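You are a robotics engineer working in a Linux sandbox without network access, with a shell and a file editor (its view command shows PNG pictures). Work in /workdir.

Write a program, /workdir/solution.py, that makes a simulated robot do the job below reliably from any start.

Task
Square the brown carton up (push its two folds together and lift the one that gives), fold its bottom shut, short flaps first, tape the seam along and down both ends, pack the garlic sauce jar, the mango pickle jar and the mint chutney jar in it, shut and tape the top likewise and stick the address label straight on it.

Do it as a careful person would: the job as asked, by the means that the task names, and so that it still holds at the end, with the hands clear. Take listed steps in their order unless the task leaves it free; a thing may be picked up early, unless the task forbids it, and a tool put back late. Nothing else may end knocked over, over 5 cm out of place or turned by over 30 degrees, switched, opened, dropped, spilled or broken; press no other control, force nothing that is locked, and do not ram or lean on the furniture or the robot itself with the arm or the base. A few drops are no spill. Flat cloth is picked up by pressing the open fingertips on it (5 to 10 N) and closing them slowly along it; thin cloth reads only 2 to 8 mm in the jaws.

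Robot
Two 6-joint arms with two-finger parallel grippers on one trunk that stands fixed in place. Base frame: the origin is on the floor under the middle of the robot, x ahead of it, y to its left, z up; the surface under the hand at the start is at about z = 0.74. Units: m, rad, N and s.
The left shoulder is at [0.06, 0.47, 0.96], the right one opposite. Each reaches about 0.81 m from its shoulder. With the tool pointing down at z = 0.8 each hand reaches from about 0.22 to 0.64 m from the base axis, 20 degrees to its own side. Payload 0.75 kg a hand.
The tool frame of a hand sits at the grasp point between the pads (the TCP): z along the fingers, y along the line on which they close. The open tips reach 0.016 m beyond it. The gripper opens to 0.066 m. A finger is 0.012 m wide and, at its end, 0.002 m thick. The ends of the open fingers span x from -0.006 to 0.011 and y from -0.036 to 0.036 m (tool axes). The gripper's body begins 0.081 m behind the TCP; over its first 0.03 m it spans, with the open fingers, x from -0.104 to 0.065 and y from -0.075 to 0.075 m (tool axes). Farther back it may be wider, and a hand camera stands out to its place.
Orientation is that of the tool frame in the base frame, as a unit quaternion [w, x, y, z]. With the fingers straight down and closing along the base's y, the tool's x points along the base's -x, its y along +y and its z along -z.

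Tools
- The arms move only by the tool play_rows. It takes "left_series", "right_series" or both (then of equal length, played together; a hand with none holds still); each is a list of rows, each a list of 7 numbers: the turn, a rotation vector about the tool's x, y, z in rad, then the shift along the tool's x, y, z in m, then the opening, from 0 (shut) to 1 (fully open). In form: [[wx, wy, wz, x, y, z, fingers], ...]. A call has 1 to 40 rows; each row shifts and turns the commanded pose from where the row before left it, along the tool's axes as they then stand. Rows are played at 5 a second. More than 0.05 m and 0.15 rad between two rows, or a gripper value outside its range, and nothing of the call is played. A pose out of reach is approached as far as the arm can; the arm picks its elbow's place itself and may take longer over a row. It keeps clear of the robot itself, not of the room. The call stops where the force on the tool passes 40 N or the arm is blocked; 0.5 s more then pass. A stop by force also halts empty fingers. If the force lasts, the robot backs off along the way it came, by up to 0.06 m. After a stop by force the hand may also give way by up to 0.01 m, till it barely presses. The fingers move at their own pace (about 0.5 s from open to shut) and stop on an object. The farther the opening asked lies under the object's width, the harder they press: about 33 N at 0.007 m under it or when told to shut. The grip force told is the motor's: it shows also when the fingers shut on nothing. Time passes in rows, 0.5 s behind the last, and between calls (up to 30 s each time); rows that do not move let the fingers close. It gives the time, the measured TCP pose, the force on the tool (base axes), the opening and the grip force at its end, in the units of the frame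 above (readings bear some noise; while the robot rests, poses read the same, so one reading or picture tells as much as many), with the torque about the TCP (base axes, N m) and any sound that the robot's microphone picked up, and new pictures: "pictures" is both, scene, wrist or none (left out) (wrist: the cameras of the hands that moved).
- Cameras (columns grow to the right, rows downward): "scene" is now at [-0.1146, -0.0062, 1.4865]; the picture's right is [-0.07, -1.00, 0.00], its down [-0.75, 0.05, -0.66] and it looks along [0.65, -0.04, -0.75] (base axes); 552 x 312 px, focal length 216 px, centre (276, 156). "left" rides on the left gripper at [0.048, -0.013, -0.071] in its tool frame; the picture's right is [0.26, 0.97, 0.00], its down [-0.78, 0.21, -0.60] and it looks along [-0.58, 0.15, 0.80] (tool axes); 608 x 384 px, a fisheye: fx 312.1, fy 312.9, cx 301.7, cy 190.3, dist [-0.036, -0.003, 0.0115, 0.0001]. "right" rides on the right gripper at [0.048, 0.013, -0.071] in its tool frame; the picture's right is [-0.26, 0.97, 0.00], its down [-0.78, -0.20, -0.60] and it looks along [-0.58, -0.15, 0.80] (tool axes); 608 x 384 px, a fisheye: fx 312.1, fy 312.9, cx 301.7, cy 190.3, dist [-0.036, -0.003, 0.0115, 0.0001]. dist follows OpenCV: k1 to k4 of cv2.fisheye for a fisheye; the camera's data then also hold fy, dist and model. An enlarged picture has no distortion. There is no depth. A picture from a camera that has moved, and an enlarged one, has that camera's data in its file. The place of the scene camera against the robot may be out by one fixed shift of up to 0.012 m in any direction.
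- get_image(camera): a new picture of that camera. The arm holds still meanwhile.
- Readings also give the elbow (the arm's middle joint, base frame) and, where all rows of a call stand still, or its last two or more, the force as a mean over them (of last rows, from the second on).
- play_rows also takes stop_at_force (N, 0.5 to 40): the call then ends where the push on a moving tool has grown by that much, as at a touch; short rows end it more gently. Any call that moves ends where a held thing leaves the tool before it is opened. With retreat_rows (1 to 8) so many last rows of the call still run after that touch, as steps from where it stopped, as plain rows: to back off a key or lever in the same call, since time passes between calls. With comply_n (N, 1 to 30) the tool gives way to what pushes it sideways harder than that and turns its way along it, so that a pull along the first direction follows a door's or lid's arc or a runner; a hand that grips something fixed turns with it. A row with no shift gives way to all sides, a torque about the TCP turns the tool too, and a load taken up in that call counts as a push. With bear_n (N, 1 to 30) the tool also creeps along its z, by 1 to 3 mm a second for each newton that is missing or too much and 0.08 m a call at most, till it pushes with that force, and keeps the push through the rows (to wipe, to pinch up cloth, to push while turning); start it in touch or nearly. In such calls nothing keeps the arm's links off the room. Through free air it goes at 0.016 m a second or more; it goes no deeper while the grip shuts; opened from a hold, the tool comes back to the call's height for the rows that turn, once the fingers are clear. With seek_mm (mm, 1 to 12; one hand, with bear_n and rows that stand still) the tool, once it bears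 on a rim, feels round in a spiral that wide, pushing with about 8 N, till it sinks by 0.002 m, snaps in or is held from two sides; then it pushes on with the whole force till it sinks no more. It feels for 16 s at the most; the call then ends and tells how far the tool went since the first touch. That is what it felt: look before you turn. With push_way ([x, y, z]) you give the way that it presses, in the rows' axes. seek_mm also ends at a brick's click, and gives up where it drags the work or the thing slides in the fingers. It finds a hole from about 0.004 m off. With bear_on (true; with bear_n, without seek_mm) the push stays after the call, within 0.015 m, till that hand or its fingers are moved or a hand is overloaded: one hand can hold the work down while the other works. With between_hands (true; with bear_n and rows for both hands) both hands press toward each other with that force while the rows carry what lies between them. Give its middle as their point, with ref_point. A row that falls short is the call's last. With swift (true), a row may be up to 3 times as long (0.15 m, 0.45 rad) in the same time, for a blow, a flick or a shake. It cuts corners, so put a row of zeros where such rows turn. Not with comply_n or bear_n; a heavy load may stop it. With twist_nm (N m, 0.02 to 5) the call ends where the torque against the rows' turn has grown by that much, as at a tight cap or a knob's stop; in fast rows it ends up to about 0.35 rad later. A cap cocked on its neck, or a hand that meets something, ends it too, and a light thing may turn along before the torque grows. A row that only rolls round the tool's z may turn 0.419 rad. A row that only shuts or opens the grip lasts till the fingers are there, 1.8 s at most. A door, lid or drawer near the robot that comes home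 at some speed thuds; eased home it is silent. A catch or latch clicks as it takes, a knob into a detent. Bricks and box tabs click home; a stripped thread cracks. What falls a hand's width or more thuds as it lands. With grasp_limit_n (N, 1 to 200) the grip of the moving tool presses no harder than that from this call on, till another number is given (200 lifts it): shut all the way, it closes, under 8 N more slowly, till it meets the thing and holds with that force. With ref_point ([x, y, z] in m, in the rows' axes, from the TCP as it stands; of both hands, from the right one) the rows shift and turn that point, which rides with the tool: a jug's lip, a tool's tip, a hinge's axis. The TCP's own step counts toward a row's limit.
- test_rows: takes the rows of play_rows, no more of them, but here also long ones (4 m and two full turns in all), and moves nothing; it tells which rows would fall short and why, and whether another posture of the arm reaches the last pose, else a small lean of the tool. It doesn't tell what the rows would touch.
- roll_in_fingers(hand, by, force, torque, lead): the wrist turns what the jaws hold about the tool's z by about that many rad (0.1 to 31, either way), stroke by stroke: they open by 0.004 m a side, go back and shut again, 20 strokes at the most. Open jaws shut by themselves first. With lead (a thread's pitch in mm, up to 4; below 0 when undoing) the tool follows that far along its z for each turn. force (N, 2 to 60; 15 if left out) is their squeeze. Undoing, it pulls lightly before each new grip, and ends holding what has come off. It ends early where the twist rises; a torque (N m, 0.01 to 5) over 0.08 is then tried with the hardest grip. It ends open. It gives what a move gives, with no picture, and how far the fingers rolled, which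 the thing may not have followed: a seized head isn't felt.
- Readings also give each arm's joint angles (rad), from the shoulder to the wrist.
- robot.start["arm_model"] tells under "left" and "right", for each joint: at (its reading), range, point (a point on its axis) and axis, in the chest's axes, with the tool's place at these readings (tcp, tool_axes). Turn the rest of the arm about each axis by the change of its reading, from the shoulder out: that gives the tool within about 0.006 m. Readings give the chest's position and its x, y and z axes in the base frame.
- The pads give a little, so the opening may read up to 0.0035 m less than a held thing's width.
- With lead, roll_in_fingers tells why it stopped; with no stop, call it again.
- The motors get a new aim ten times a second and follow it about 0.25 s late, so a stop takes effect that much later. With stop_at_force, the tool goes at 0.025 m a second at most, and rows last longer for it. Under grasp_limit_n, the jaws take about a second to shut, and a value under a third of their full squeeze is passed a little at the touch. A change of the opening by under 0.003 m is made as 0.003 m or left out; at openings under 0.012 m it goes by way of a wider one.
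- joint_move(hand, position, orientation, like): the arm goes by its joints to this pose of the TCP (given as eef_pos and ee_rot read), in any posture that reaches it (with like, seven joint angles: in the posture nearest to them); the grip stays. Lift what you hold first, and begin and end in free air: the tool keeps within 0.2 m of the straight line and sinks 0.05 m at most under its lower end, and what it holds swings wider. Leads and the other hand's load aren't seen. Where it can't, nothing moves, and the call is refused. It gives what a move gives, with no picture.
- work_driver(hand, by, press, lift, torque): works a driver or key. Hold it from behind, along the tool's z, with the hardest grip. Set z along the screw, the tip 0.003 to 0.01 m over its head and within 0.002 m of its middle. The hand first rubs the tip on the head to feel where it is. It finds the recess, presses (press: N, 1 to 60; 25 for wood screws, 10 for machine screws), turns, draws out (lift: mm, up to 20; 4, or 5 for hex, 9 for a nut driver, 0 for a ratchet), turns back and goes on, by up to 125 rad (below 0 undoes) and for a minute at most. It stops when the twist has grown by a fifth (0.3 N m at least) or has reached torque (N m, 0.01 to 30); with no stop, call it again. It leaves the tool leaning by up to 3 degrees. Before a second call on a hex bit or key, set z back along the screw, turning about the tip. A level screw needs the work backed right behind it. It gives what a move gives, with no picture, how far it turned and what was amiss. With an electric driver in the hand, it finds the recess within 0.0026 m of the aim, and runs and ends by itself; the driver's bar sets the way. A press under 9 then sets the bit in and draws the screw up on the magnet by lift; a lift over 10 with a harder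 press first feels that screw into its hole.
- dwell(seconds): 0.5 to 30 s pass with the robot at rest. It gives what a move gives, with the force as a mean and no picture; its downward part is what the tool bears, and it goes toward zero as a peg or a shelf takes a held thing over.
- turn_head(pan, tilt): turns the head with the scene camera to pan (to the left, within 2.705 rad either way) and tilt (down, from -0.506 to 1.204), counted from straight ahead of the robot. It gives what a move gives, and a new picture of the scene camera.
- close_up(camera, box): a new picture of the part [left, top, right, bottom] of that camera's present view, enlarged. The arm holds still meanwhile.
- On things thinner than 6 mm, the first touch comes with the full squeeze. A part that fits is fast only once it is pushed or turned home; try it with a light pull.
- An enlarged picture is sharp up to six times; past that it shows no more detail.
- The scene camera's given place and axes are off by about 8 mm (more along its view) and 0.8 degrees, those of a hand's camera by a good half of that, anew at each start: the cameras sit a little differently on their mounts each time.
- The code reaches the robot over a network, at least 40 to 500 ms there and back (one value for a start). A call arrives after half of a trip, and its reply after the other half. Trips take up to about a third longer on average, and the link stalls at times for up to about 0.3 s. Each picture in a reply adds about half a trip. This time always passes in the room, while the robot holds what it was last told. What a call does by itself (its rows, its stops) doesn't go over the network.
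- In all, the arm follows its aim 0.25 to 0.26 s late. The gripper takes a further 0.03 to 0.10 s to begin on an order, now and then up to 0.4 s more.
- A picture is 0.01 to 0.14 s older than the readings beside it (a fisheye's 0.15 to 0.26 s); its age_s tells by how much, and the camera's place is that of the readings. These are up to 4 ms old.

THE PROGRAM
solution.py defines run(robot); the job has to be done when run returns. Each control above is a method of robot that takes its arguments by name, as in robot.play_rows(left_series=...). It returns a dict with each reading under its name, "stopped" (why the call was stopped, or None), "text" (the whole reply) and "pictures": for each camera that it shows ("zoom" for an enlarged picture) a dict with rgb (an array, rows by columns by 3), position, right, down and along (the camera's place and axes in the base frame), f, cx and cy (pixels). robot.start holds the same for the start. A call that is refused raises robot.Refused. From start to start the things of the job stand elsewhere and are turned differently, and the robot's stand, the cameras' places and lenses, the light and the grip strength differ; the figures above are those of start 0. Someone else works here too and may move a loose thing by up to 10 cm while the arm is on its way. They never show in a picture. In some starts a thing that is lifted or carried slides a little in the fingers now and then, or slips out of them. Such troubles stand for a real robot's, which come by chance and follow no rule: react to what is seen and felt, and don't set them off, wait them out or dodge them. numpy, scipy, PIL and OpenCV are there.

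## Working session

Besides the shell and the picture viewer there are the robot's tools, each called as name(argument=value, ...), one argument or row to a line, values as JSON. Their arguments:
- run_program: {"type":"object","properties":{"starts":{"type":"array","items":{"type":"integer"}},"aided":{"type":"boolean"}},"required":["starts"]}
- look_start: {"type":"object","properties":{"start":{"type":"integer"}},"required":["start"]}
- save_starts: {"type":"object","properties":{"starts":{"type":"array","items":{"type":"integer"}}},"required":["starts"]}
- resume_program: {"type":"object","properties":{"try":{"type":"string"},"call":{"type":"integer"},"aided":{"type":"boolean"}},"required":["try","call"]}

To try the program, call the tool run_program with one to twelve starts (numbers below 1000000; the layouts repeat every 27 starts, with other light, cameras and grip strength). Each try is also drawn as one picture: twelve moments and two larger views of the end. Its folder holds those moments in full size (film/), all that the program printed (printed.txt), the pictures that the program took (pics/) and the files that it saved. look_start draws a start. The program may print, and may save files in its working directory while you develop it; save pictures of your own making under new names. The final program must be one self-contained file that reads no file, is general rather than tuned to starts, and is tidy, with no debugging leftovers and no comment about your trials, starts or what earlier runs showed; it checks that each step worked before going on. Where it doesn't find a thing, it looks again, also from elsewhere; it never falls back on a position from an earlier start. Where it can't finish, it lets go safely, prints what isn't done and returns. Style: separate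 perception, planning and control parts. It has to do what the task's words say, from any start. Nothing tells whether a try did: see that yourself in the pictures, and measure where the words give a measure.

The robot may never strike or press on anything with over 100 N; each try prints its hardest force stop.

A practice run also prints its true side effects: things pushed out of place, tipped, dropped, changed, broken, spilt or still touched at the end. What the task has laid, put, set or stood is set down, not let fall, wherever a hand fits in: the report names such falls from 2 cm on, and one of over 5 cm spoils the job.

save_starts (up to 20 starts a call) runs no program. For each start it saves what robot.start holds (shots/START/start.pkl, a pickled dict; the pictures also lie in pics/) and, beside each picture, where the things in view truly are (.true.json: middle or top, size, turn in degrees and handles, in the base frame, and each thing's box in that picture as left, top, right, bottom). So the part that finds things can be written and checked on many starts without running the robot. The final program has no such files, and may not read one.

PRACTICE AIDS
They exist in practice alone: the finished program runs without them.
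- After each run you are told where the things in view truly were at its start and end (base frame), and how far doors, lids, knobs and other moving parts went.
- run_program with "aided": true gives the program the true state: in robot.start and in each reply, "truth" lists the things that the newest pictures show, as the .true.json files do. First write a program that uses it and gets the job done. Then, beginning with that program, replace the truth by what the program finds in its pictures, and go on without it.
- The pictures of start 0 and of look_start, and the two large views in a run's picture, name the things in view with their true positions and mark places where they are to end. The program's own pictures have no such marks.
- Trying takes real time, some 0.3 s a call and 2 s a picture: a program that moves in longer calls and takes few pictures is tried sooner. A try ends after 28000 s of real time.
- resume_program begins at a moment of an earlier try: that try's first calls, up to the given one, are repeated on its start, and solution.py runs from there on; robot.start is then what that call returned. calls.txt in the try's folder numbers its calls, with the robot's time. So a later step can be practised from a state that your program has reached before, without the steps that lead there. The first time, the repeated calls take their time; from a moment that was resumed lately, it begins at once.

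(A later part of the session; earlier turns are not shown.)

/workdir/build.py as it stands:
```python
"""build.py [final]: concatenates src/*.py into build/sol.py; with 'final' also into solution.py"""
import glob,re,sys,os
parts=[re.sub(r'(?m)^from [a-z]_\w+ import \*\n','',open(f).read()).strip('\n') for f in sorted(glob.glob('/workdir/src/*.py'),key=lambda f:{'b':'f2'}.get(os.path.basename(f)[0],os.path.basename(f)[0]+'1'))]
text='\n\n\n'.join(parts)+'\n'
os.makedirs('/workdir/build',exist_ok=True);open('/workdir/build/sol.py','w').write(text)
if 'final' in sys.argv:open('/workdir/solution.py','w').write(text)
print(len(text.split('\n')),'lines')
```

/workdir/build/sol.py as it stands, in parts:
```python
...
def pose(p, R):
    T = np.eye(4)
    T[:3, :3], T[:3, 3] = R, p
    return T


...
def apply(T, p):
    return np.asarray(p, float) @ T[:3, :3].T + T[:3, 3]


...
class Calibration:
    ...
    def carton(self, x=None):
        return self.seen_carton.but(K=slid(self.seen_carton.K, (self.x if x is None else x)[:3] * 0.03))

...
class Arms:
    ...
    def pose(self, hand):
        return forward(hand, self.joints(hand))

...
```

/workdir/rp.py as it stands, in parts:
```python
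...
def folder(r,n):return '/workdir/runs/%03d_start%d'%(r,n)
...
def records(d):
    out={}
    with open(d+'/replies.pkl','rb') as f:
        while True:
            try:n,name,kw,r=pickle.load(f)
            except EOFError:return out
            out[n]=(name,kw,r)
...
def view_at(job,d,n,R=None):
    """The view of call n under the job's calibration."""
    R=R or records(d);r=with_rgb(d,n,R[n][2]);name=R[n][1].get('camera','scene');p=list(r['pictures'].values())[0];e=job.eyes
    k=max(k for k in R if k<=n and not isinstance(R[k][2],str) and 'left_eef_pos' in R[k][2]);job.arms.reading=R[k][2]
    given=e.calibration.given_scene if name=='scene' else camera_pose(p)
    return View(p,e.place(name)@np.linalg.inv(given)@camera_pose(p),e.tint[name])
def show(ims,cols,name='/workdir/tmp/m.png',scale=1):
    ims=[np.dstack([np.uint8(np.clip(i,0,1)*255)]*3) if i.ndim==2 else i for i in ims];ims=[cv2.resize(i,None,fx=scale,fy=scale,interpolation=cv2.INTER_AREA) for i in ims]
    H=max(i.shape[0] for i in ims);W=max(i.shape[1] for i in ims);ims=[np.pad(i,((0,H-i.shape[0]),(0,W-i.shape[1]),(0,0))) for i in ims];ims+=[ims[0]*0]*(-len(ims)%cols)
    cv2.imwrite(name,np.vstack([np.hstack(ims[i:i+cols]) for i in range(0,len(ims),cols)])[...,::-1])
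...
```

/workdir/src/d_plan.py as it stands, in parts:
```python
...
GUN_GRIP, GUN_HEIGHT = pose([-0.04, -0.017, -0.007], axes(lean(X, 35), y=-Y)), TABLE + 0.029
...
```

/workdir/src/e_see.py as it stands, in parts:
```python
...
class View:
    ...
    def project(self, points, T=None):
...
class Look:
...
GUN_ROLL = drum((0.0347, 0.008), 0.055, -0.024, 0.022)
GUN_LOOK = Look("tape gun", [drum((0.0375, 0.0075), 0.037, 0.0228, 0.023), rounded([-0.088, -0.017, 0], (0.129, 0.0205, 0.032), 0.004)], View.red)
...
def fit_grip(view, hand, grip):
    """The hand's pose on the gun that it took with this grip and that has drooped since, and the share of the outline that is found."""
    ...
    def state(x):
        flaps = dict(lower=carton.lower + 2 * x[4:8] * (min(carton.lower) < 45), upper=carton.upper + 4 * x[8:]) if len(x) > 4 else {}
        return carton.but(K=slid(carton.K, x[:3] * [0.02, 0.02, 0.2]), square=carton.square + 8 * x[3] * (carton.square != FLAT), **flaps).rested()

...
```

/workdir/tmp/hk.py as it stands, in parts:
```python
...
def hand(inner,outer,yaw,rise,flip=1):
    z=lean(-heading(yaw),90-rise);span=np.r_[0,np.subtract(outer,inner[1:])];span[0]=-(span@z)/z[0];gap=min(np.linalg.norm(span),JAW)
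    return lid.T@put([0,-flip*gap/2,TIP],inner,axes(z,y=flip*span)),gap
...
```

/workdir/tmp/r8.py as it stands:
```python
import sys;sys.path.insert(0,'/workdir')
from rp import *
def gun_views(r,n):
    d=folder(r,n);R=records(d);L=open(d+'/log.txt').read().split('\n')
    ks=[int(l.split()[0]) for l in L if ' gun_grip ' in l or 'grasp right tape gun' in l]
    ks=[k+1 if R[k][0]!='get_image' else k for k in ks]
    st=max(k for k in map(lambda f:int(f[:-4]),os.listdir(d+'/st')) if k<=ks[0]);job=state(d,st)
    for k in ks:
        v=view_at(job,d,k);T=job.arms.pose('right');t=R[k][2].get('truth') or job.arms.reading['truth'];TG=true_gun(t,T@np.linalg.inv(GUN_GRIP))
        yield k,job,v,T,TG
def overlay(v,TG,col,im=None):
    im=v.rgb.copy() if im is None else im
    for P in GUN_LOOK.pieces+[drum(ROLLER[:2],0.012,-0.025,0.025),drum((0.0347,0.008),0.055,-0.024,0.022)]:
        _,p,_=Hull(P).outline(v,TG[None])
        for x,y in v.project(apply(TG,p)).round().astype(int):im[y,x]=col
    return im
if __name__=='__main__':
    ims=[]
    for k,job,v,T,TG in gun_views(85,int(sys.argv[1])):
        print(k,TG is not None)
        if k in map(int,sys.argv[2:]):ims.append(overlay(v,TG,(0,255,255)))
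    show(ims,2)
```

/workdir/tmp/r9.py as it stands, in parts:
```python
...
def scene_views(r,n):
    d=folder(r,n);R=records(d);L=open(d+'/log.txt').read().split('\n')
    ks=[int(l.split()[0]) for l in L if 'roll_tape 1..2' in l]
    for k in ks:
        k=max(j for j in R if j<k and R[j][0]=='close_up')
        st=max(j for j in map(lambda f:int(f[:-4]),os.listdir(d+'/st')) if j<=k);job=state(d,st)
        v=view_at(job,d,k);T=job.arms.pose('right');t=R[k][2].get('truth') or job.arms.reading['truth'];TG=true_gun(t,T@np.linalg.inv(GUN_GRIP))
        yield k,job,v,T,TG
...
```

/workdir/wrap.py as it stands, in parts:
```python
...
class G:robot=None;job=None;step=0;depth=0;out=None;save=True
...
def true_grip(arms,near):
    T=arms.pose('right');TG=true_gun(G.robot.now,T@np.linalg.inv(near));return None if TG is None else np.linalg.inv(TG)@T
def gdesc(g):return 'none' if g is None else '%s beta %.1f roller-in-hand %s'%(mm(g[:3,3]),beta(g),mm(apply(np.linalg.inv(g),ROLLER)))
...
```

```bash
cd /workdir; cat rp.py; sed -n 185,345p src/e_see.py; sed -n 92,104p runs/086_start228/log.txt | cut -c1-200; grep -n "^ *24[0-9] " runs/086_start228/calls.txt | cut -c1-150
```

```text
"""Offline access to recorded runs."""
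import sys,os,glob,pickle
sys.path.insert(0,'/workdir')
import wrap
from wrap import *
G.save=False
def folder(r,n):return '/workdir/runs/%03d_start%d'%(r,n)
@functools.cache
def numbers(d):
    R=records(d);return dict(zip([k for k in R if not isinstance(R[k][2],str) and R[k][2]['pictures']][::-1],sorted({int(f.split('_')[0]) for f in os.listdir(d+'/pics')})[::-1]))
@functools.cache
def records(d):
    out={}
    with open(d+'/replies.pkl','rb') as f:
        while True:
            try:n,name,kw,r=pickle.load(f)
            except EOFError:return out
            out[n]=(name,kw,r)
def with_rgb(d,n,r):
    if isinstance(r,str):return r
    return {**r,'pictures':{k:{**v,'rgb':cv2.imread('%s/pics/%03d_%s.png'%(d,numbers(d)[n],k))[...,::-1].copy()} for k,v in r['pictures'].items()}}
class Replay:
    """Gives the recorded pictures in order; a motion gives the last reading before the next picture."""
    class Refused(Exception):pass
    def __init__(s,d,n=0):s.d=d;s.R=records(d);s.n=n;s.start=with_rgb(d,0,s.R[0][2]) if n==0 else {}
    def __getattr__(s,name):
        def call(**kw):
            seen=('get_image','close_up','turn_head')
            nxt=min([k for k in s.R if k>s.n and s.R[k][0] in seen],default=None)
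            if nxt is None:raise Stop
            if name in seen:
                while s.R[nxt][0]!=name or s.R[nxt][1].get('camera')!=kw.get('camera'):nxt=min(k for k in s.R if k>nxt)
                s.n=nxt;G.robot.n=nxt;return with_rgb(s.d,nxt,s.R[nxt][2])
            k=max(k for k in s.R if k<nxt and not isinstance(s.R[k][2],str) and 'left_eef_pos' in s.R[k][2])
            return {**s.R[k][2],'stopped':None,'text':''}
        return call
def state(d,n,out=None):
    G.out=out or sys.stdout;G.robot=Proxy(Replay(d,n),n)
    if n==0:G.job=Job(G.robot)
    else:G.job,G.step,G.robot.n,G.robot.truth=Un(open('%s/st/%d.pkl'%(d,n),'rb')).load()
    return G.job
def view_at(job,d,n,R=None):
    """The view of call n under the job's calibration."""
    R=R or records(d);r=with_rgb(d,n,R[n][2]);name=R[n][1].get('camera','scene');p=list(r['pictures'].values())[0];e=job.eyes
    k=max(k for k in R if k<=n and not isinstance(R[k][2],str) and 'left_eef_pos' in R[k][2]);job.arms.reading=R[k][2]
    given=e.calibration.given_scene if name=='scene' else camera_pose(p)
    return View(p,e.place(name)@np.linalg.inv(given)@camera_pose(p),e.tint[name])
def show(ims,cols,name='/workdir/tmp/m.png',scale=1):
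    ims=[np.dstack([np.uint8(np.clip(i,0,1)*255)]*3) if i.ndim==2 else i for i in ims];ims=[cv2.resize(i,None,fx=scale,fy=scale,interpolation=cv2.INTER_AREA) for i in ims]
    H=max(i.shape[0] for i in ims);W=max(i.shape[1] for i in ims);ims=[np.pad(i,((0,H-i.shape[0]),(0,W-i.shape[1]),(0,0))) for i in ims];ims+=[ims[0]*0]*(-len(ims)%cols)
    cv2.imwrite(name,np.vstack([np.hstack(ims[i:i+cols]) for i in range(0,len(ims),cols)])[...,::-1])
def draw(v,c,col=(0,255,255)):
    poses,halves=c.panels();B=Boxes(halves,0.004);W,px,_=B.edges(v,poses);d=W-v.T[:3,3];n=np.linalg.norm(d,axis=1);im=v.rgb.copy()
    for x,y in px[first_hit(v.T[:3,3],d/n[:,None],poses,halves)>n-0.001].round().astype(int):
        if 0<=x<im.shape[1] and 0<=y<im.shape[0]:im[y,x]=col
    return im
def explain(hand,poses,opening,blocks,work=None,load=None):
    for path in joint_paths(hand,poses) or [None]:
        if path is None:print('  no path');continue
        r=[]
        for i,q in enumerate(path):
            b=arm_balls(hand,q,opening,load);r.append([ease(hand,q)/.25,room_gap(b,blocks)/.03,own_gap(hand,b)/.03,(0.01+room_gap(b[FINGERS:FINGERS+len(HAND_BALLS)],[TABLE_TOP]+(work[i] if work else [])))/.03])
        r=np.array(r);print('  ease/room/own/work',r.min(0).round(2),r.argmin(0),'of',len(r),path[0].round(1),path[-1].round(1))
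    t = np.linspace(0, 2 * np.pi, 32, endpoint=False)
    return np.vstack([np.column_stack([middle[0] + radius * np.cos(t), middle[1] + radius * np.sin(t), np.full(32, z)]) for z in (low, high)])


class Sight:
    """A shape in a view, the mask that shows it there, and the places where its outline has been found."""

    def __init__(self, view, shape, mask, dark_hides=True):
        self.view, self.shape, self.mask, self.dark_hides = view, shape, mask, dark_hides
        self.hidden = self.sought = 0

    def match(self, poses, reach):
        view = self.view
        owner, points, normal = self.shape.outline(view, poses)
        self.sought, self.hidden, self.found = len(owner), 0, (owner, points, normal, np.zeros(0))
        if not self.sought:
            return
        pixels, steps = view.project(placed(poses, owner, points)), np.arange(-reach - 4, reach + 5)
        line = pixels[:, None] + steps[:, None] * normal[:, None]
        mask, seen = view.sample(self.mask, line), view.inside(line)
        fall = mask[:, 2:-6] + mask[:, 3:-5] - mask[:, 5:-3] - mask[:, 6:-2]
        good = (mask[:, :-8] > 0.7) & (mask[:, 8:] < 0.5) & seen[:, :-8] & seen[:, 8:]
        if self.dark_hides:
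            light = view.sample(view.light, line)
            good &= (light[:, 8:] > light[:, :-8] - 0.6) & (light[:, 8:] > 3.9)
        score = fall * good * (1 - 0.5 * np.abs(steps[4:-4]) / reach)
        best, row = np.clip(score.argmax(axis=1), 1, 2 * reach - 1), np.arange(self.sought)
        before, peak, after = (fall[row, best + k] for k in (-1, 0, 1))
        offset = best - reach + np.clip((after - before) / (2 * np.maximum(2 * peak - before - after, 1e-3)), -1, 1)
        found = score[row, best] > 0.3
        self.found = owner[found], points[found], normal[found], ((pixels * normal).sum(axis=1) + offset)[found]

    def errors(self, poses, camera):
        owner, points, normal, goal = self.found
        return (self.view.project(placed(poses, owner, points), camera) * normal).sum(axis=1) - goal


def gauss_newton(misfit, x, rounds=3):
    """Lessen misfit(x), errors in standard deviations with outliers among them, and x itself. Also gives the normal matrix."""
    for _ in range(rounds):
        errors = misfit(x)
        slopes = np.column_stack([(misfit(x + d) - errors) / 1e-3 for d in np.eye(len(x)) * 1e-3])
        weighted = slopes.T / (1 + (errors / 2) ** 2)
        normal = weighted @ slopes + np.eye(len(x))
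        x = x - np.linalg.solve(normal, weighted @ errors + x)
    return x, normal


class Fit:
    """Finds the numbers x, each about 0 +- 1, with which build(x), the shapes' poses and the camera's, match the sights best."""

    def __init__(self, sights, build, count, reaches):
        def misfit(x, spread=1.0):
            poses, camera = build(x)
            return np.concatenate([sight.errors(poses, camera) for sight in sights]) / spread

        self.x = np.zeros(count)
        for reach in reaches:
            poses, sights[0].view.T = build(self.x)
            for sight in sights:
                sight.match(poses, int(reach))
            self.x, self.normal = gauss_newton(lambda x: misfit(x, max(reach / 4, 0.7)), self.x)
        self.poses, sights[0].view.T = build(self.x)
        self.errors = misfit(self.x)
        self.matched = int((np.abs(self.errors) < 2).sum())
        self.share = self.matched / max(sum(sight.sought for sight in sights), 1)


def nudged(T, x):
    """A pose shifted by the first three numbers and turned about its origin by the last three."""
    return pose(T[:3, 3] + x[:3], rot_exp(x[3:6]) @ T[:3, :3])


def slid(T, x):
    """A pose shifted on its level by the first two numbers and turned about the vertical by the third."""
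    return nudged(T, np.array([x[0], x[1], 0, 0, 0, x[2]]))


def narrowing(view, point, distance):
    """How far to seek an outline, in pixels and round by round, that may be this far off."""
    return np.geomspace(max(view.scale(point) * distance, 4), 3.5, 5)


def fit_on_level(sights, T, off=0.012):
    """The pose of a thing that stands or lies within this distance of the pose T, and the fit."""
    view = sights[0].view
    fit = Fit(sights, lambda x: (slid(T, x * [0.02, 0.02, 0.2])[None], view.T), 3, narrowing(view, T[:3, 3], off))
    return fit.poses[0], fit


def silhouette(view, pieces, T, shrink=1.0):
    """A mask of convex pieces, given by their corners in the frame T."""
    image = np.zeros((np.array(view.rgb.shape[:2]) / shrink).astype(int), np.uint8)
    for corners in pieces:
        pixels = (view.project(apply(T, corners)) + 0.5) / shrink - 0.5
        cv2.fillConvexPoly(image, cv2.convexHull(np.int32(np.round(np.clip(pixels, -3000, 3000) * 8))), 1, shift=3)
    return image


def search(view, mask, pieces, T, turns, within=1.0):
    """Where on its level, within a distance of T and turned from it by one of these angles, a thing fills the mask best. Also how well."""
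    shrink = max(view.scale(T[:3, 3]) / 250, 1.0)
    small = cv2.resize(mask, tuple((np.array(mask.shape[::-1]) / shrink).astype(int)), interpolation=cv2.INTER_AREA)
    origin = view.project(T[:3, 3])
    grid = (np.dstack(np.meshgrid(np.arange(small.shape[1]), np.arange(small.shape[0]))) + 0.5) * shrink - 0.5
    places = view.on_level(grid, T[2, 3])
    far = np.linalg.norm(places - T[:3, 3], axis=2) > within
    best = (-np.inf, T)
    for turn in turns:
        U = turned(T, rot(Z, turn), T[:3, 3])
        inner = silhouette(view, pieces, U, shrink)
        rim = cv2.dilate(inner, np.ones((7, 7), np.uint8)) - inner
        if not inner.any() or not rim.any():
            continue
        kernel = np.float32(inner / inner.sum() - 0.7 * rim / rim.sum())
        anchor = np.clip(np.round((origin + 0.5) / shrink - 0.5), 0, np.array(small.shape[::-1]) - 1).astype(int)
        score = np.where(far, -1, cv2.filter2D(small, -1, kernel, anchor=tuple(anchor.tolist()), borderType=cv2.BORDER_CONSTANT))
        at = np.unravel_index(score.argmax(), score.shape)
        if score[at] > best[0]:
            best = (float(score[at]), pose(places[at], U[:3, :3]))
    return best[1], best[0]


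# ======================================================================
# Perception: the things of the job
# ======================================================================

class Look:
    """How a thing looks: its convex pieces in its own frame, and the mask of a view that shows them."""

    def __init__(self, name, pieces, mask, turns=True, share=0.5):
        self.name, self.pieces, self.mask, self.turns, self.share = name, pieces, mask, turns, share
        self.size = np.abs(np.vstack(pieces)).max()

    def sights(self, view):
        mask = self.mask(view)
        return [Sight(view, Hull(corners), mask, dark_hides=False) for corners in self.pieces]

    def find(self, view, T, within, turn):
        """Its pose within this distance and this turn of T, or None."""
        turns = np.linspace(-turn, turn, 2 * (turn // 7) + 1) if self.turns else [0]
        U, score = search(view, self.mask(view), self.pieces, T, turns, within)
        if score < 0.4:
            return None
        U, fit = fit_on_level(self.sights(view), U)
        return None if fit.share < self.share else U if self.turns else pose(U[:3, 3], T[:3, :3])


def closed(mask, size):
    return cv2.morphologyEx(mask, cv2.MORPH_CLOSE, np.ones((size, size), np.uint8))


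JAR_LOOKS = {name: Look(name, [drum((0, 0), 0.02, 0.0525, JAR_HEIGHT)], lambda view, tint=tint: view.like(tint, 0.4), turns=False)
             for name, tint in LIDS.items()}
GUN_ROLL = drum((0.0347, 0.008), 0.055, -0.024, 0.022)
GUN_LOOK = Look("tape gun", [drum((0.0375, 0.0075), 0.037, 0.0228, 0.023), rounded([-0.088, -0.017, 0], (0.129, 0.0205, 0.032), 0.004)], View.red)
LABEL_LOOK = Look("address label", [brick((0, 0, 0), (*LABEL, 0.0002))], lambda view: closed(view.white(), 5))
LEAFLET_LOOK = Look("leaflet", [np.array([[x, y, z] for x, z in ((0, 0), (0.153, 0.265)) for y in (-0.21, 0.21)])],
                    lambda view: closed(view.white(0.86), int(view.f[0] * 0.065)), share=0.15)


 234   449   > start r:0:0.86
 236   458   find_gun right (421 -459 769) y6.5 moved 5.7 | TRUE (427 -457 769) y7.0 tilt0 
 238   459   find_gun right (423 -458 769) y6.6 moved 1.7 | TRUE (427 -457 769) y7.0 tilt0 
 240   462   grasp right tape gun gap 0.0219 miss (3 1 2) 
 241   464 > lay_strip
 241   464   > start r:None:1.00
 245   475   GRIP TROUBLE the tape gun is not to be seen in the hand
 245   475   GRIP OVERRIDDEN (-39 -15 -3) beta 42.6 roller-in-hand (135 33 120)
 246   479   > start l:(-0.06,0,0,40,-1):0.80
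 250   489     settle left FAILED miss (1 -0 -3) 
 257   501   roll (121 -52) x1 rips 0 felt (0 0 0) gap 0.0219 TRUE roller (121 1 -56) axis [-0.02 -1.   -0.02] carton (384 -131 863) y-43.2 
 258   502   roll (121 -43) x1 rips 0 felt (0 0 0) gap 0.0219 TRUE roller (122 2 -51) axis [-0.03 -1.   -0.01] carton (384 -131 863) y-43.1 
 259   503   roll (121 -34) x1 rips 0 felt (0 0 0) gap 0.0219 TRUE roller (120 1 -41) axis [-0.02 -1.   -0.02] carton (384 -131 863) y-43.1 
240:240 461.6 s play_rows
241:241 463.7 s play_rows
242:242 472.4 s play_rows
243:243 474.6 s play_rows
244:244 474.6 s close_up
245:245 474.9 s close_up
246:246 479.4 s play_rows
247:247 485.9 s play_rows
248:248 487.1 s play_rows
249:249 488.2 s play_rows
```

```bash
cd /workdir; cat > tmp/r20.py <<'E'
import sys;sys.path.insert(0,'/workdir')
from rp import *
ims=[]
for st,n in ((228,245),(220,240),(225,204),(238,310)):
    d=folder(86,st);ks=sorted(int(f[:-4]) for f in os.listdir(d+'/st'));job=state(d,max(k for k in ks if k<n))
    v=view_at(job,d,n);hand=job.arms.pose('right');t0=time.time()
    g,share=sol.fit_grip(v,hand,GUN_GRIP)
    R=records(d);G.robot.now=R[n][2].get('truth',[]);tg=true_grip(job.arms,GUN_GRIP)
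    print(st,gdesc(g),round(share,2),'|',gdesc(tg),round(time.time()-t0,1))
    im=v.rgb.copy();gun=hand@np.linalg.inv(g)
    for p in [GUN_ROLL]+GUN_LOOK.pieces:
        cv2.polylines(im,[cv2.convexHull(np.int32(v.project(apply(gun,p)).round()))],True,(0,255,255),1)
    ims.append(im)
show(ims,2)
E
python3 build.py; python3 tmp/r20.py; sed -n 1,90p src/e_see.py
```

```text
2654 lines
228 (-40 -11 -2) beta 42.6 roller-in-hand (135 39 121) 0.03 | (-39 -15 -3) beta 42.6 roller-in-hand (135 33 120) 0.1
220 (-35 -25 2) beta 43.3 roller-in-hand (127 25 122) 0.02 | (-41 -18 -9) beta 48.5 roller-in-hand (127 34 131) 0.1
225 (-39 -16 -5) beta 46.5 roller-in-hand (128 34 128) 0.02 | (-40 -18 -19) beta 39.0 roller-in-hand (152 35 99) 0.1
238 (-41 -14 -9) beta 52.6 roller-in-hand (118 37 140) 0.04 | (-40 -19 -12) beta 49.3 roller-in-hand (128 31 129) 0.1
from d_plan import *

# ======================================================================
# Perception: pictures
# ======================================================================

# Tints: the logarithms of red over green and of green over blue, less those of the table.
GREEN_TABLE, WHITE, BROWN, ORANGE, RED = (0.0, 0.0), (0.15, -0.06), (0.34, 0.26), (0.52, 0.8), (1.14, 0.05)
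LIDS = {"garlic sauce jar": (0.37, 0.96), "mango pickle jar": (1.39, 0.11), "mint chutney jar": (-0.51, 0.43)}


def camera_pose(picture):
    R = np.column_stack([picture["right"], picture["down"], picture["along"]])
    return pose(picture["position"], Rotation.from_matrix(R).as_matrix())


def log_colours(picture):
    return np.log(cv2.GaussianBlur(np.asarray(picture["rgb"], np.float32), (0, 0), 0.7) + 6)


def table_tint(pictures):
    """The table's colour for one camera: the greenest of what fills much of these pictures."""
    log = np.vstack([log_colours(picture)[::3, ::3].reshape(-1, 3) for picture in pictures])
    ratios = log[:, :2] - log[:, 1:]
    lit = ratios[(log[:, 1] > 4.2) & (ratios[:, 1] > -0.05)]
    tint = np.median(lit[lit[:, 0] <= np.percentile(lit[:, 0], 12)], axis=0)
    return np.median(lit[np.abs(lit - tint).sum(axis=1) < 0.08], axis=0)


class View:
    """A picture, the pose of the camera that took it, and the tints in it."""

    def __init__(self, picture, T, table):
        self.rgb, self.T = np.asarray(picture["rgb"]), T
        self.f = np.array([picture["f"], picture.get("fy") or picture["f"]])
        self.centre = np.array([picture["cx"], picture["cy"]]) - 0.5
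        self.dist = picture["dist"] if picture.get("model") == "fisheye" else None
        log = log_colours(picture)
        self.light = log[..., 1]
        self.tint = (log[..., :2] - log[..., 1:] - table).astype(np.float32)
        self.dark = (log.max(axis=2) < 4.0).astype(np.float32)
        self.brown = np.clip((self.tint.sum(axis=2) - 0.03) / 0.49, 0, 1)

    def like(self, tint, within):
        """1 where the picture has this tint, falling through a half at this distance from it."""
        return np.clip(1.5 - np.linalg.norm(self.tint - np.float32(tint), axis=2) / within, 0, 1)

    def red(self):
        return np.clip((self.tint[..., 0] - self.tint[..., 1] - 0.2) / 0.6, 0, 1)

    def white(self, share=0.7):
        """1 where the picture has no colour and is as bright as the paper in it, falling through a half at this share of that."""
        plain = self.like(WHITE, 0.25)
        paper = np.percentile(self.light * (plain > 0.5), 99.5)
        return np.clip(0.5 + (np.exp(self.light - paper) - share) / (1 - share), 0, 1) * plain

    def _bend(self, t):
        k, s = self.dist, t * t
        return 1 + s * (k[0] + s * (k[1] + s * (k[2] + s * k[3])))

    def project(self, points, T=None):
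        T = self.T if T is None else T
        p = (np.asarray(points, float) - T[:3, 3]) @ T[:3, :3]
        if self.dist is None:
            return self.centre + self.f * p[..., :2] / np.maximum(p[..., 2:], 1e-3)
        r = np.linalg.norm(p[..., :2], axis=-1, keepdims=True) + 1e-12
        t = np.arctan2(r, p[..., 2:])
        return self.centre + self.f * p[..., :2] * t * self._bend(np.minimum(t, 1.5)) / r

    def rays(self, pixels):
        v = (np.asarray(pixels, float) - self.centre) / self.f
        z = np.ones_like(v[..., :1])
        if self.dist is not None:
            t = d = np.linalg.norm(v, axis=-1, keepdims=True) + 1e-12
            for _ in range(6):
                t = d / self._bend(t)
            v, z = v / d * np.sin(t), np.cos(t)
        return np.concatenate([v, z], -1) @ self.T[:3, :3].T

    def on_level(self, pixels, height):
        v = self.rays(pixels)
        return self.T[:3, 3] + v * (height - self.T[2, 3]) / np.minimum(v[..., 2:], -1e-3)

    def inside(self, pixels, margin=2):
        return ((pixels >= margin) & (pixels < np.array(self.rgb.shape[1::-1]) - 1 - margin)).all(axis=-1)

    def sample(self, image, pixels):
        grid = pixels.reshape(-1, pixels.shape[-2], 2).astype(np.float32)
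        values = cv2.remap(image.astype(np.float32), grid[..., 0], grid[..., 1], cv2.INTER_LINEAR, borderMode=cv2.BORDER_CONSTANT)
        return values.reshape(pixels.shape[:-1])
```

View /workdir/tmp/m.png

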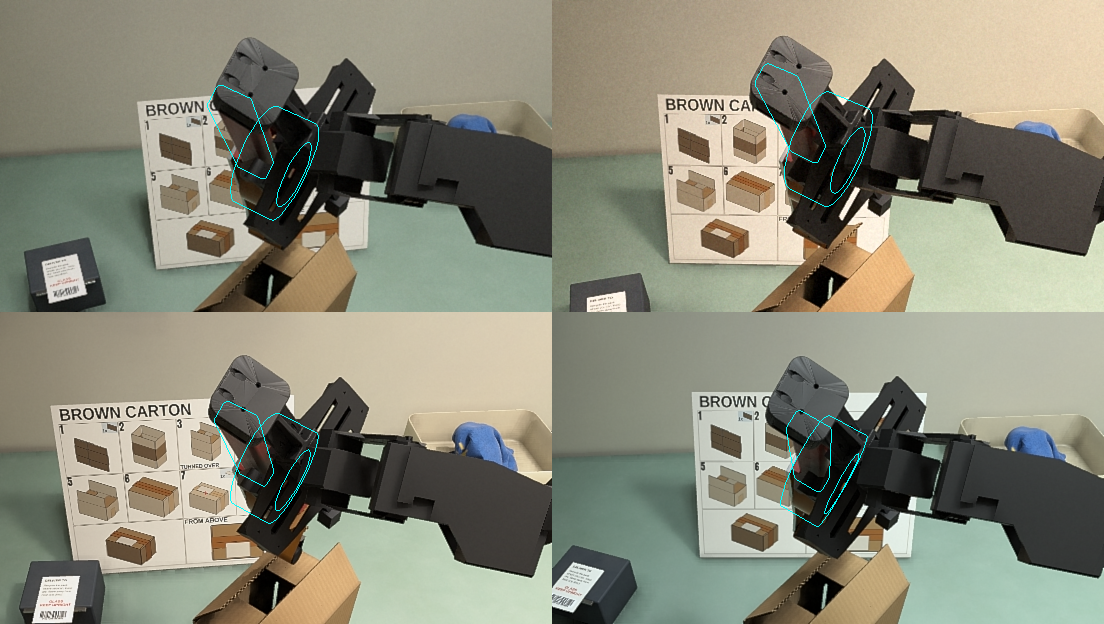

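```bash
cd /workdir; ls tmp/r*.py | tr '\n' ' '; grep -l fit_grip tmp/*.py; cat tmp/r10.py | head -50; grep -n "lay_strip" -A3 runs/085_start216/log.txt | head -20 | cut -c1-160
```

```text
tmp/r1.py tmp/r10.py tmp/r11.py tmp/r12.py tmp/r13.py tmp/r2.py tmp/r20.py tmp/r3.py tmp/r4.py tmp/r5.py tmp/r6.py tmp/r7.py tmp/r8.py tmp/r9.py tmp/reach.py tmp/reach10.py tmp/reach11.py tmp/reach2.py tmp/reach3.py tmp/reach4.py tmp/reach5.py tmp/reach6.py tmp/reach7.py tmp/reach8.py tmp/reach9.py tmp/e21.py
tmp/r20.py
tmp/t4.py
import sys;sys.path.insert(0,'/workdir');sys.path.insert(0,'/workdir/tmp')
from r8 import *
for n in (216,217,219,221,223,238,242):
    print('##',n);c=0
    d=folder(85,n);L={int(l.split()[0]):l for l in open(d+'/log.txt') if ' gun_grip ' in l}
    for k,job,v,T,TG in gun_views(85,n):
        c+=1
        if c>6 or TG is None:continue
        G_=T@np.linalg.inv(GUN_GRIP);D=np.linalg.inv(G_)@TG
        print(k,'d%s r%s roller%s'%(mm(D[:3,3]),np.degrees(rot_log(D[:3,:3])).round(1),mm(apply(D,ROLLER)-ROLLER)),'F%.0f'%job.arms.reading['right_grasp_force'],' '.join(L.get(k,'').split()[3:]))
```

```bash
cd /workdir; cat tmp/r8.py; cat tmp/r9.py | head -40; cat tmp/e21.py | head -60
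```

```text
import sys;sys.path.insert(0,'/workdir')
from rp import *
def gun_views(r,n):
    d=folder(r,n);R=records(d);L=open(d+'/log.txt').read().split('\n')
    ks=[int(l.split()[0]) for l in L if ' gun_grip ' in l or 'grasp right tape gun' in l]
    ks=[k+1 if R[k][0]!='get_image' else k for k in ks]
    st=max(k for k in map(lambda f:int(f[:-4]),os.listdir(d+'/st')) if k<=ks[0]);job=state(d,st)
    for k in ks:
        v=view_at(job,d,k);T=job.arms.pose('right');t=R[k][2].get('truth') or job.arms.reading['truth'];TG=true_gun(t,T@np.linalg.inv(GUN_GRIP))
        yield k,job,v,T,TG
def overlay(v,TG,col,im=None):
    im=v.rgb.copy() if im is None else im
    for P in GUN_LOOK.pieces+[drum(ROLLER[:2],0.012,-0.025,0.025),drum((0.0347,0.008),0.055,-0.024,0.022)]:
        _,p,_=Hull(P).outline(v,TG[None])
        for x,y in v.project(apply(TG,p)).round().astype(int):im[y,x]=col
    return im
if __name__=='__main__':
    ims=[]
    for k,job,v,T,TG in gun_views(85,int(sys.argv[1])):
        print(k,TG is not None)
        if k in map(int,sys.argv[2:]):ims.append(overlay(v,TG,(0,255,255)))
    show(ims,2)
import sys;sys.path.insert(0,'/workdir');sys.path.insert(0,'/workdir/tmp')
from r8 import *
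def scene_views(r,n):
    d=folder(r,n);R=records(d);L=open(d+'/log.txt').read().split('\n')
    ks=[int(l.split()[0]) for l in L if 'roll_tape 1..2' in l]
    for k in ks:
        k=max(j for j in R if j<k and R[j][0]=='close_up')
        st=max(j for j in map(lambda f:int(f[:-4]),os.listdir(d+'/st')) if j<=k);job=state(d,st)
        v=view_at(job,d,k);T=job.arms.pose('right');t=R[k][2].get('truth') or job.arms.reading['truth'];TG=true_gun(t,T@np.linalg.inv(GUN_GRIP))
        yield k,job,v,T,TG
if __name__=='__main__':
    ims=[]
    for n in (219,242):
        k,job,v,T,TG=next(scene_views(85,n));ims.append(overlay(v,TG,(0,255,255)));print(k,v.rgb.shape,v.f)
    show(ims,2)
from ed import *
sub('e_see.py','''def find_edge(view):''','''def fit_grip(view, hand, grip):
    """The hand's pose on the gun that it took with this grip and that has drooped since, and the share of the outline that is found."""
    red = view.red()
    sights = [Sight(view, Hull(GUN_ROLL), np.maximum(view.like(ORANGE, 0.35), red))] + [Sight(view, Hull(p), red) for p in GUN_LOOK.pieces]

    def fit(droop):
        def build(x):
            gun = hand @ np.linalg.inv(drooped(grip, droop + 6 * x[0]))
            return nudged(gun, x[1:] * np.repeat([0.003, 0.012], 3))[None], view.T

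        return Fit(sights, build, 7, narrowing(view, hand[:3, 3], 0.012))

    best = max(map(fit, (0, 6, 12, 18)), key=lambda f: f.matched)
    return np.linalg.inv(best.poses[0]) @ hand, best.share


def find_edge(view):''')
sub('e_see.py','''GUN_LOOK = Look(''','''GUN_ROLL = drum((0.0347, 0.008), 0.055, -0.024, 0.022)
GUN_LOOK = Look(''')
sub('d_plan.py','''DROOPED_GRIP = turned(GUN_GRIP, rot(Y, -13), GUN_GRIP[:3, 3])
''','''

def drooped(grip, angle):
    """The grip after the gun's head has sunk by this angle round the line between the fingers."""
    return turned(grip, rot(Y, -angle), grip[:3, 3])
''')
sub('d_plan.py','(DROOPED_GRIP, GUN_GRIP)','(drooped(GUN_GRIP, 13), GUN_GRIP)')
cut('f_table.py','''        return grip
''','''
    def find_tape''','''        hand = self.eyes.arms.pose("right")
        seen, share = fit_grip(self.eyes.look("scene", apply(hand @ np.linalg.inv(grip), [0.0, 0, 0]), 0.3), hand, grip)
        if share < 0.25:
            raise Trouble("the tape gun is not to be seen in the hand")
        return seen
''')
cut('f_table.py','''    def confirm_packed''','''    def spots''','''    def jar_stands(self, name, foot, hand):
        """Whether a hand's camera sees a jar stand on this spot."""
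        return JAR_LOOKS[name].find(self.eyes.look(hand), pose(foot, np.eye(3)), 0.03, 0) is not None

''')
cut('g_job.py','''    def set_jar''','''    def pack''','''    def set_jar(self, way, foot):
        """Set the jar down on this spot and leave it. Gives whether it is seen to stand there."""
        arms, hand, name = self.arms, way.hand, self.arms.arm[way.hand].holds
        self.go(**{hand: way.path[0]})
        arms.trace(**{hand: way.poses[1:-1] + [shifted(way.poses[-1], 0.05 * Z)]}, speed=0.12)
        arms.settle(hand)
        arms.move(**{hand: shifted(way.poses[-1], -0.002 * Z)}, speed=0.04)
        arms.release(hand, way.grips[0])
        self.table.jars[name] = foot
        arms.move(**{hand: shifted(way.poses[-1], 0.035 * Z)}, speed=0.08)
        stands = self.table.jar_stands(name, foot, hand)
        arms.trace(**{hand: way.poses[-2::-1]}, speed=0.12)
        return stands

    def stand_jar(self, hand, foot, slant):
        table = self.table
        self.set_jar(best_way(plan_jar(hand, foot, slant, table.all_blocks(but=table.jars), table.jar_posts()), "stand a jar down"), foot)

''')
```

```bash
cd /workdir; cat > tmp/r21.py <<'E'
import sys;sys.path.insert(0,'/workdir');sys.path.insert(0,'/workdir/tmp')
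from r9 import *
ims=[]
for n in (216,217,219,221,223,238,242):
    c=0
    for k,job,v,T,TG in scene_views(85,n):
        c+=1
        if c>3:break
        g,share=sol.fit_grip(v,T,GUN_GRIP);tg=np.linalg.inv(TG)@T if TG is not None else None
        lid=Lid(job.table.carton);gun=np.linalg.inv(lid.T)@T@np.linalg.inv(GUN_GRIP)
        print(n,k,'%.2f'%share,gdesc(g),'|',gdesc(tg),'at',mm(apply(gun,ROLLER)),'psi %.0f'%np.degrees(np.arctan2(-gun[2,0],gun[0,0])),'yaw %.0f'%job.table.carton.yaw())
        if c==1 and len(ims)<4:ims.append(overlay(v,T@np.linalg.inv(g),(0,255,255)))
show(ims,2)
E
python3 tmp/r21.py
```

```text
216 299 0.00 (-40 -17 -7) beta 35.0 roller-in-hand (153 33 98) | (-37 -20 -12) beta 48.9 roller-in-hand (127 31 126) at (160 1 28) psi 114 yaw -39
216 433 0.00 (-40 -17 -7) beta 35.0 roller-in-hand (153 33 98) | (-38 -20 -12) beta 49.1 roller-in-hand (128 29 128) at (161 0 23) psi 114 yaw -41
217 432 0.00 (-40 -17 -7) beta 35.0 roller-in-hand (153 34 98) | (-43 -21 -4) beta 41.0 roller-in-hand (142 29 119) at (170 -7 24) psi 110 yaw -39
219 233 0.00 (-40 -17 -7) beta 35.0 roller-in-hand (153 34 98) | (-39 -20 -14) beta 41.3 roller-in-hand (145 32 109) at (159 -4 25) psi 114 yaw -39
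221 291 0.00 (-40 -17 -7) beta 35.0 roller-in-hand (153 34 98) | (-38 -16 -11) beta 36.0 roller-in-hand (151 35 97) at (156 2 26) psi 114 yaw -38
221 379 0.00 (-40 -17 -7) beta 35.0 roller-in-hand (153 33 98) | (-39 -17 -11) beta 43.2 roller-in-hand (139 33 116) at (156 -4 26) psi 115 yaw -38
223 294 0.00 (-40 -17 -7) beta 35.0 roller-in-hand (153 34 98) | (-41 -27 -4) beta 37.5 roller-in-hand (147 24 108) at (160 0 27) psi 113 yaw -39
238 329 0.00 (-40 -17 -7) beta 35.0 roller-in-hand (153 33 98) | (-42 -19 -12) beta 48.2 roller-in-hand (131 32 129) at (156 -0 31) psi 115 yaw -39
238 440 0.00 (-40 -17 -7) beta 35.0 roller-in-hand (153 34 98) | (-42 -20 -12) beta 48.3 roller-in-hand (130 32 129) at (163 -9 31) psi 113 yaw -34
238 537 0.00 (-40 -17 -7) beta 35.0 roller-in-hand (153 34 98) | (-40 -20 -10) beta 39.0 roller-in-hand (148 31 106) at (155 -4 30) psi 115 yaw -33
242 358 0.00 (-40 -17 -7) beta 35.0 roller-in-hand (153 33 98) | (-47 -17 -5) beta 40.3 roller-in-hand (147 35 118) at (158 -9 26) psi 114 yaw -39
242 445 0.00 (-40 -17 -7) beta 35.0 roller-in-hand (153 34 98) | (-42 -17 -8) beta 42.0 roller-in-hand (141 33 117) at (155 2 28) psi 115 yaw -38
242 532 0.00 (-40 -17 -7) beta 35.0 roller-in-hand (153 33 98) | (-45 -17 -8) beta 49.4 roller-in-hand (128 35 136) at (161 -19 31) psi 113 yaw -38
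```

View /workdir/tmp/m.png

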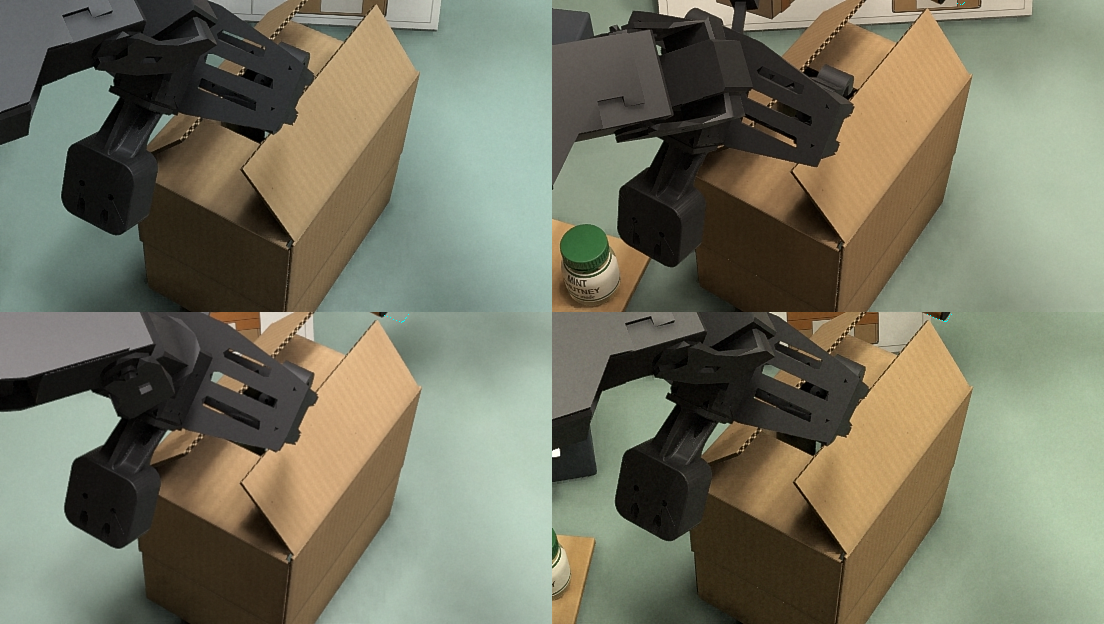

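```bash
cd /workdir; for s in 217 218 219 220 223 225 228 238 242; do echo "## $s"; grep -h "lay_strip (\|lay_strip \[\|find_tape\|slipped\|roller does" runs/086_start$s/log.txt | sed 's/  */ /g' | cut -c1-130; done; echo; sed -n '/ 245   475/,/find_tape/p' runs/086_start228/log.txt | sed 's/  */ /g; s/axis [^]]*\]//' | cut -c1-140
```

```text
## 217
 339 705 PRINT Trouble in taping the bottom: the tape gun has slipped out of the right hand
 413 840 lay_strip (3, 3) 
 424 863 find_tape [1 1 1 1 1 1 1 1 1 1 1] [1 1 1] 
## 218
 497 1034 lay_strip (7, 3) 
 508 1059 find_tape [1 1 1 1 1 1 1 1 1 1 1] [1 1 1] 
## 219
 292 552 lay_strip (4, 2) 
 302 573 find_tape [0 1 1 1 1 1 1 1 1 1 1] [1 1 1] 
 364 694 lay_strip (3, 3) 
 374 714 find_tape [1 1 1 1 1 1 1 1 1 1 1] [1 1 1] 
## 220
 315 700 lay_strip (5, 2) 
 325 723 find_tape [1 1 1 1 1 1 1 1 1 1 1] [1 1 1] 
## 223
 306 684 lay_strip (6, 3) 
 316 708 find_tape [1 1 1 1 1 1 1 1 1 1 1] [1 1 1] 
 553 1219 PRINT Trouble in taping the top: the tape gun has slipped out of the right hand
## 225
 255 499 lay_strip (5, 3) 
 265 518 find_tape [1 1 1 1 1 1 1 1 1 1 1] [1 1 1] 
## 228
 326 597 lay_strip (4, 5) 
 337 620 find_tape [1 1 1 1 1 1 1 1 1 1 1] [1 1 1] 
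 631 1155 lay_strip (7, 3) 
 642 1178 find_tape [1 1 1 1 1 1 1 1 1 1 1] [1 1 1] 
## 238
 394 851 lay_strip (5, 0) 
 405 877 find_tape [1 1 1 0 0 0 0 0 0 0 0] [0 0 0] 
 481 1027 PRINT Trouble in taping the bottom: the gun's roller does not run as it should
 592 1239 lay_strip (5, 2) 
 603 1265 find_tape [1 1 1 1 1 1 1 1 1 1 1] [1 1 1] 
## 242
 354 799 lay_strip (3, 3) 
 365 824 find_tape [1 1 1 1 1 1 1 1 1 1 1] [1 1 1] 

 245 475 GRIP TROUBLE the tape gun is not to be seen in the hand
 245 475 GRIP OVERRIDDEN (-39 -15 -3) beta 42.6 roller-in-hand (135 33 120)
 246 479 > start l:(-0.06,0,0,40,-1):0.80
 250 489 settle left FAILED miss (1 -0 -3) 
 257 501 roll (121 -52) x1 rips 0 felt (0 0 0) gap 0.0219 TRUE roller (121 1 -56)  carton (384 -131 863) y-43.2 
 258 502 roll (121 -43) x1 rips 0 felt (0 0 0) gap 0.0219 TRUE roller (122 2 -51)  carton (384 -131 863) y-43.1 
 259 503 roll (121 -34) x1 rips 0 felt (0 0 0) gap 0.0219 TRUE roller (120 1 -41)  carton (384 -131 863) y-43.1 
 261 504 roll (121 -25) x1 rips 1 felt (-3 0 0) gap 0.0219 TRUE roller (121 3 -32)  carton (384 -131 863) y-43.1 
 262 506 roll (121 -16) x1 rips 0 felt (-3 0 0) gap 0.0219 TRUE roller (122 2 -26)  carton (384 -131 863) y-43.1 
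 263 506 roll (121 -7) x1 rips 0 felt (-3 0 0) gap 0.0219 TRUE roller (121 1 -16)  carton (383 -131 863) y-43.1 
 264 507 roll (121 -16) x1.3 rips 1 felt (-3 0 0) gap 0.0220 TRUE roller (120 2 -22)  carton (383 -131 863) y-43.1 
 265 508 roll (121 -25) x1.3 rips 0 felt (-3 0 0) gap 0.0220 TRUE roller (120 1 -30)  carton (383 -131 863) y-43.1 
 266 509 roll (121 -34) x1.3 rips 1 felt (-3 0 0) gap 0.0220 TRUE roller (121 2 -40)  carton (383 -131 863) y-43.1 
 267 510 roll (121 -43) x1.3 rips 0 felt (-3 0 0) gap 0.0220 TRUE roller (121 2 -49)  carton (383 -131 863) y-43.0 
 268 511 roll (121 -52) x1.3 rips 0 felt (-3 0 0) gap 0.0220 TRUE roller (121 3 -56)  carton (383 -131 863) y-43.0 
 269 512 roll (121 -43) x1.3 rips 0 felt (-3 0 0) gap 0.0220 TRUE roller (120 -1 -52)  carton (383 -131 863) y-43.0 
 270 513 roll (121 -34) x1.3 rips 0 felt (-3 0 0) gap 0.0220 TRUE roller (121 0 -45)  carton (383 -131 863) y-43.0 
 272 515 roll (121 -25) x1.3 rips 1 felt (-6 0 0) gap 0.0220 TRUE roller (121 1 -35)  carton (383 -131 863) y-43.0 
 273 516 roll (121 -16) x1.3 rips 0 felt (-6 0 0) gap 0.0222 TRUE roller (120 1 -28)  carton (383 -131 863) y-43.1 
 274 517 roll (121 -7) x1.3 rips 0 felt (-6 0 0) gap 0.0222 TRUE roller (120 -1 -19)  carton (383 -131 863) y-43.1 
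 277 523 roll (100 14) x1 rips 1 felt (-6 0 5) gap 0.0219 TRUE roller (97 -4 15)  carton (383 -130 861) y-43.2 
 278 525 roll (80 14) x1 rips 1 felt (-6 0 5) gap 0.0219 TRUE roller (80 -4 15)  carton (383 -130 861) y-43.2 
 279 526 roll (60 14) x1 rips 1 felt (-6 0 5) gap 0.0219 TRUE roller (58 -4 15)  carton (383 -130 861) y-43.2 
 280 528 roll (40 14) x1 rips 0 felt (-6 0 5) gap 0.0219 TRUE roller (36 -6 15)  carton (383 -130 861) y-43.1 
 281 529 roll (40 14) x1.4 rips 1 felt (-6 0 5) gap 0.0219 TRUE roller (37 -6 14)  carton (383 -130 861) y-43.1 
 284 540 roll (20 14) x1 rips 1 felt (-6 0 5) gap 0.0219 TRUE roller (18 -4 15)  carton (383 -130 861) y-43.2 
 285 541 roll (0 14) x1 rips 0 felt (-6 0 5) gap 0.0219 TRUE roller (-3 -2 14)  carton (383 -130 861) y-43.2 
 286 542 roll (0 14) x1.4 rips 1 felt (-6 0 5) gap 0.0219 TRUE roller (-4 -2 14)  carton (383 -130 861) y-43.2 
 287 543 roll (-20 14) x1 rips 0 felt (-6 0 5) gap 0.0219 TRUE roller (-26 -2 14)  carton (383 -130 861) y-43.2 
 288 544 roll (-20 14) x1.4 rips 1 felt (-6 0 5) gap 0.0219 TRUE roller (-24 -1 14)  carton (383 -130 861) y-43.2 
 289 546 roll (-40 14) x1 rips 0 felt (-6 0 5) gap 0.0219 TRUE roller (-42 -4 14)  carton (383 -130 861) y-43.2 
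 290 546 roll (-40 14) x1.4 rips 1 felt (-6 0 5) gap 0.0219 TRUE roller (-44 -4 14)  carton (383 -130 861) y-43.2 
 291 548 roll (-60 14) x1 rips 0 felt (-6 0 5) gap 0.0219 TRUE roller (-64 -4 14)  carton (383 -130 861) y-43.2 
 292 549 roll (-60 14) x1.4 rips 1 felt (-6 0 5) gap 0.0219 TRUE roller (-65 -4 14)  carton (383 -130 861) y-43.2 
 293 550 roll (-80 14) x1 rips 0 felt (-6 0 5) gap 0.0219 TRUE roller (-85 -5 13)  carton (383 -130 861) y-43.2 
 294 551 roll (-80 14) x1.4 rips 1 felt (-6 0 5) gap 0.0219 TRUE roller (-86 -4 14)  carton (383 -130 861) y-43.2 
 295 552 roll (-100 14) x1 rips 0 felt (-6 0 5) gap 0.0219 TRUE roller (-103 -3 13)  carton (383 -130 861) y-43.2 
 296 553 roll (-100 14) x1.4 rips 0 felt (-6 0 5) gap 0.0219 TRUE roller (-105 -3 13)  carton (383 -130 861) y-43.2 
 296 553 > start l:(0.03,0.05,-50,60,1):0.70
 306 571 roll (-121 -9) x1 rips 0 felt (-6 0 5) gap 0.0219 TRUE roller (-120 -4 -6)  carton (383 -130 861) y-43.1 
 307 572 roll (-130 -10) x1 rips 0 felt (-6 0 5) gap 0.0219 TRUE roller (-130 -2 -8)  carton (383 -130 861) y-43.1 
 308 573 roll (-130 -26) x1 rips 0 felt (-6 0 5) gap 0.0219 TRUE roller (-131 -1 -24)  carton (383 -130 861) y-43.1 
 309 574 roll (-121 -27) x1 rips 1 felt (-6 0 5) gap 0.0219 TRUE roller (-121 -2 -25)  carton (383 -130 861) y-43.1 
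 310 575 roll (-121 -37) x1 rips 0 felt (-6 0 5) gap 0.0219 TRUE roller (-122 -3 -32)  carton (383 -130 861) y-43.1 
 311 576 roll (-121 -47) x1 rips 1 felt (-6 0 5) gap 0.0219 TRUE roller (-121 -2 -42)  carton (383 -130 861) y-43.1 
 313 578 roll (-121 -37) x1.3 rips 0 felt (-3 0 5) gap 0.0220 TRUE roller (-121 -5 -38)  carton (383 -130 861) y-43.1 
 314 578 roll (-121 -27) x1.3 rips 0 felt (-3 0 5) gap 0.0222 TRUE roller (-121 -5 -34)  carton (383 -130 861) y-43.1 
 315 580 roll (-130 -26) x1.3 rips 0 felt (-3 0 5) gap 0.0222 TRUE roller (-132 -1 -29)  carton (383 -130 861) y-43.1 
 316 581 roll (-130 -10) x1.3 rips 0 felt (-3 0 5) gap 0.0222 TRUE roller (-131 -1 -16)  carton (383 -130 861) y-43.1 
 318 582 roll (-121 -9) x1.3 rips 1 felt (2 0 5) gap 0.0224 TRUE roller (-121 -4 -13)  carton (383 -130 861) y-43.1 
 319 584 roll (-130 -10) x1.3 rips 0 felt (2 0 5) gap 0.0224 TRUE roller (-132 -1 -15)  carton (383 -130 861) y-43.1 
 320 585 roll (-130 -26) x1.3 rips 0 felt (2 0 5) gap 0.0224 TRUE roller (-133 -2 -31)  carton (383 -130 861) y-43.1 
 321 586 roll (-121 -27) x1.3 rips 1 felt (2 0 5) gap 0.0224 TRUE roller (-121 -4 -33)  carton (383 -130 861) y-43.1 
 322 587 roll (-121 -37) x1.3 rips 1 felt (2 0 5) gap 0.0224 TRUE roller (-122 -3 -38)  carton (383 -130 861) y-43.0 
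 323 588 roll (-121 -47) x1.3 rips 0 felt (2 0 5) gap 0.0226 TRUE roller (-121 -2 -47)  carton (383 -130 861) y-43.0 
 324 590 heard snap
 326 597 lay_strip (4, 5) 
 326 597 > lay_gun (423 -458 769)
 334 614 find_gun right (434 -454 769) y7.1 moved 11.7 | TRUE (434 -454 769) y6.0 tilt0 
 336 620 find_carton (381 -132 861) y-42.8 sq92 stands up[83, 87, 79, 88] lo[0, 0, 0, 0] | TRUE (383 -130 861) y-43.1 z[ 0. -0.01 -1. ] sq90
 337 620 find_tape [1 1 1 1 1 1 1 1 1 1 1] [1 1 1] 
```

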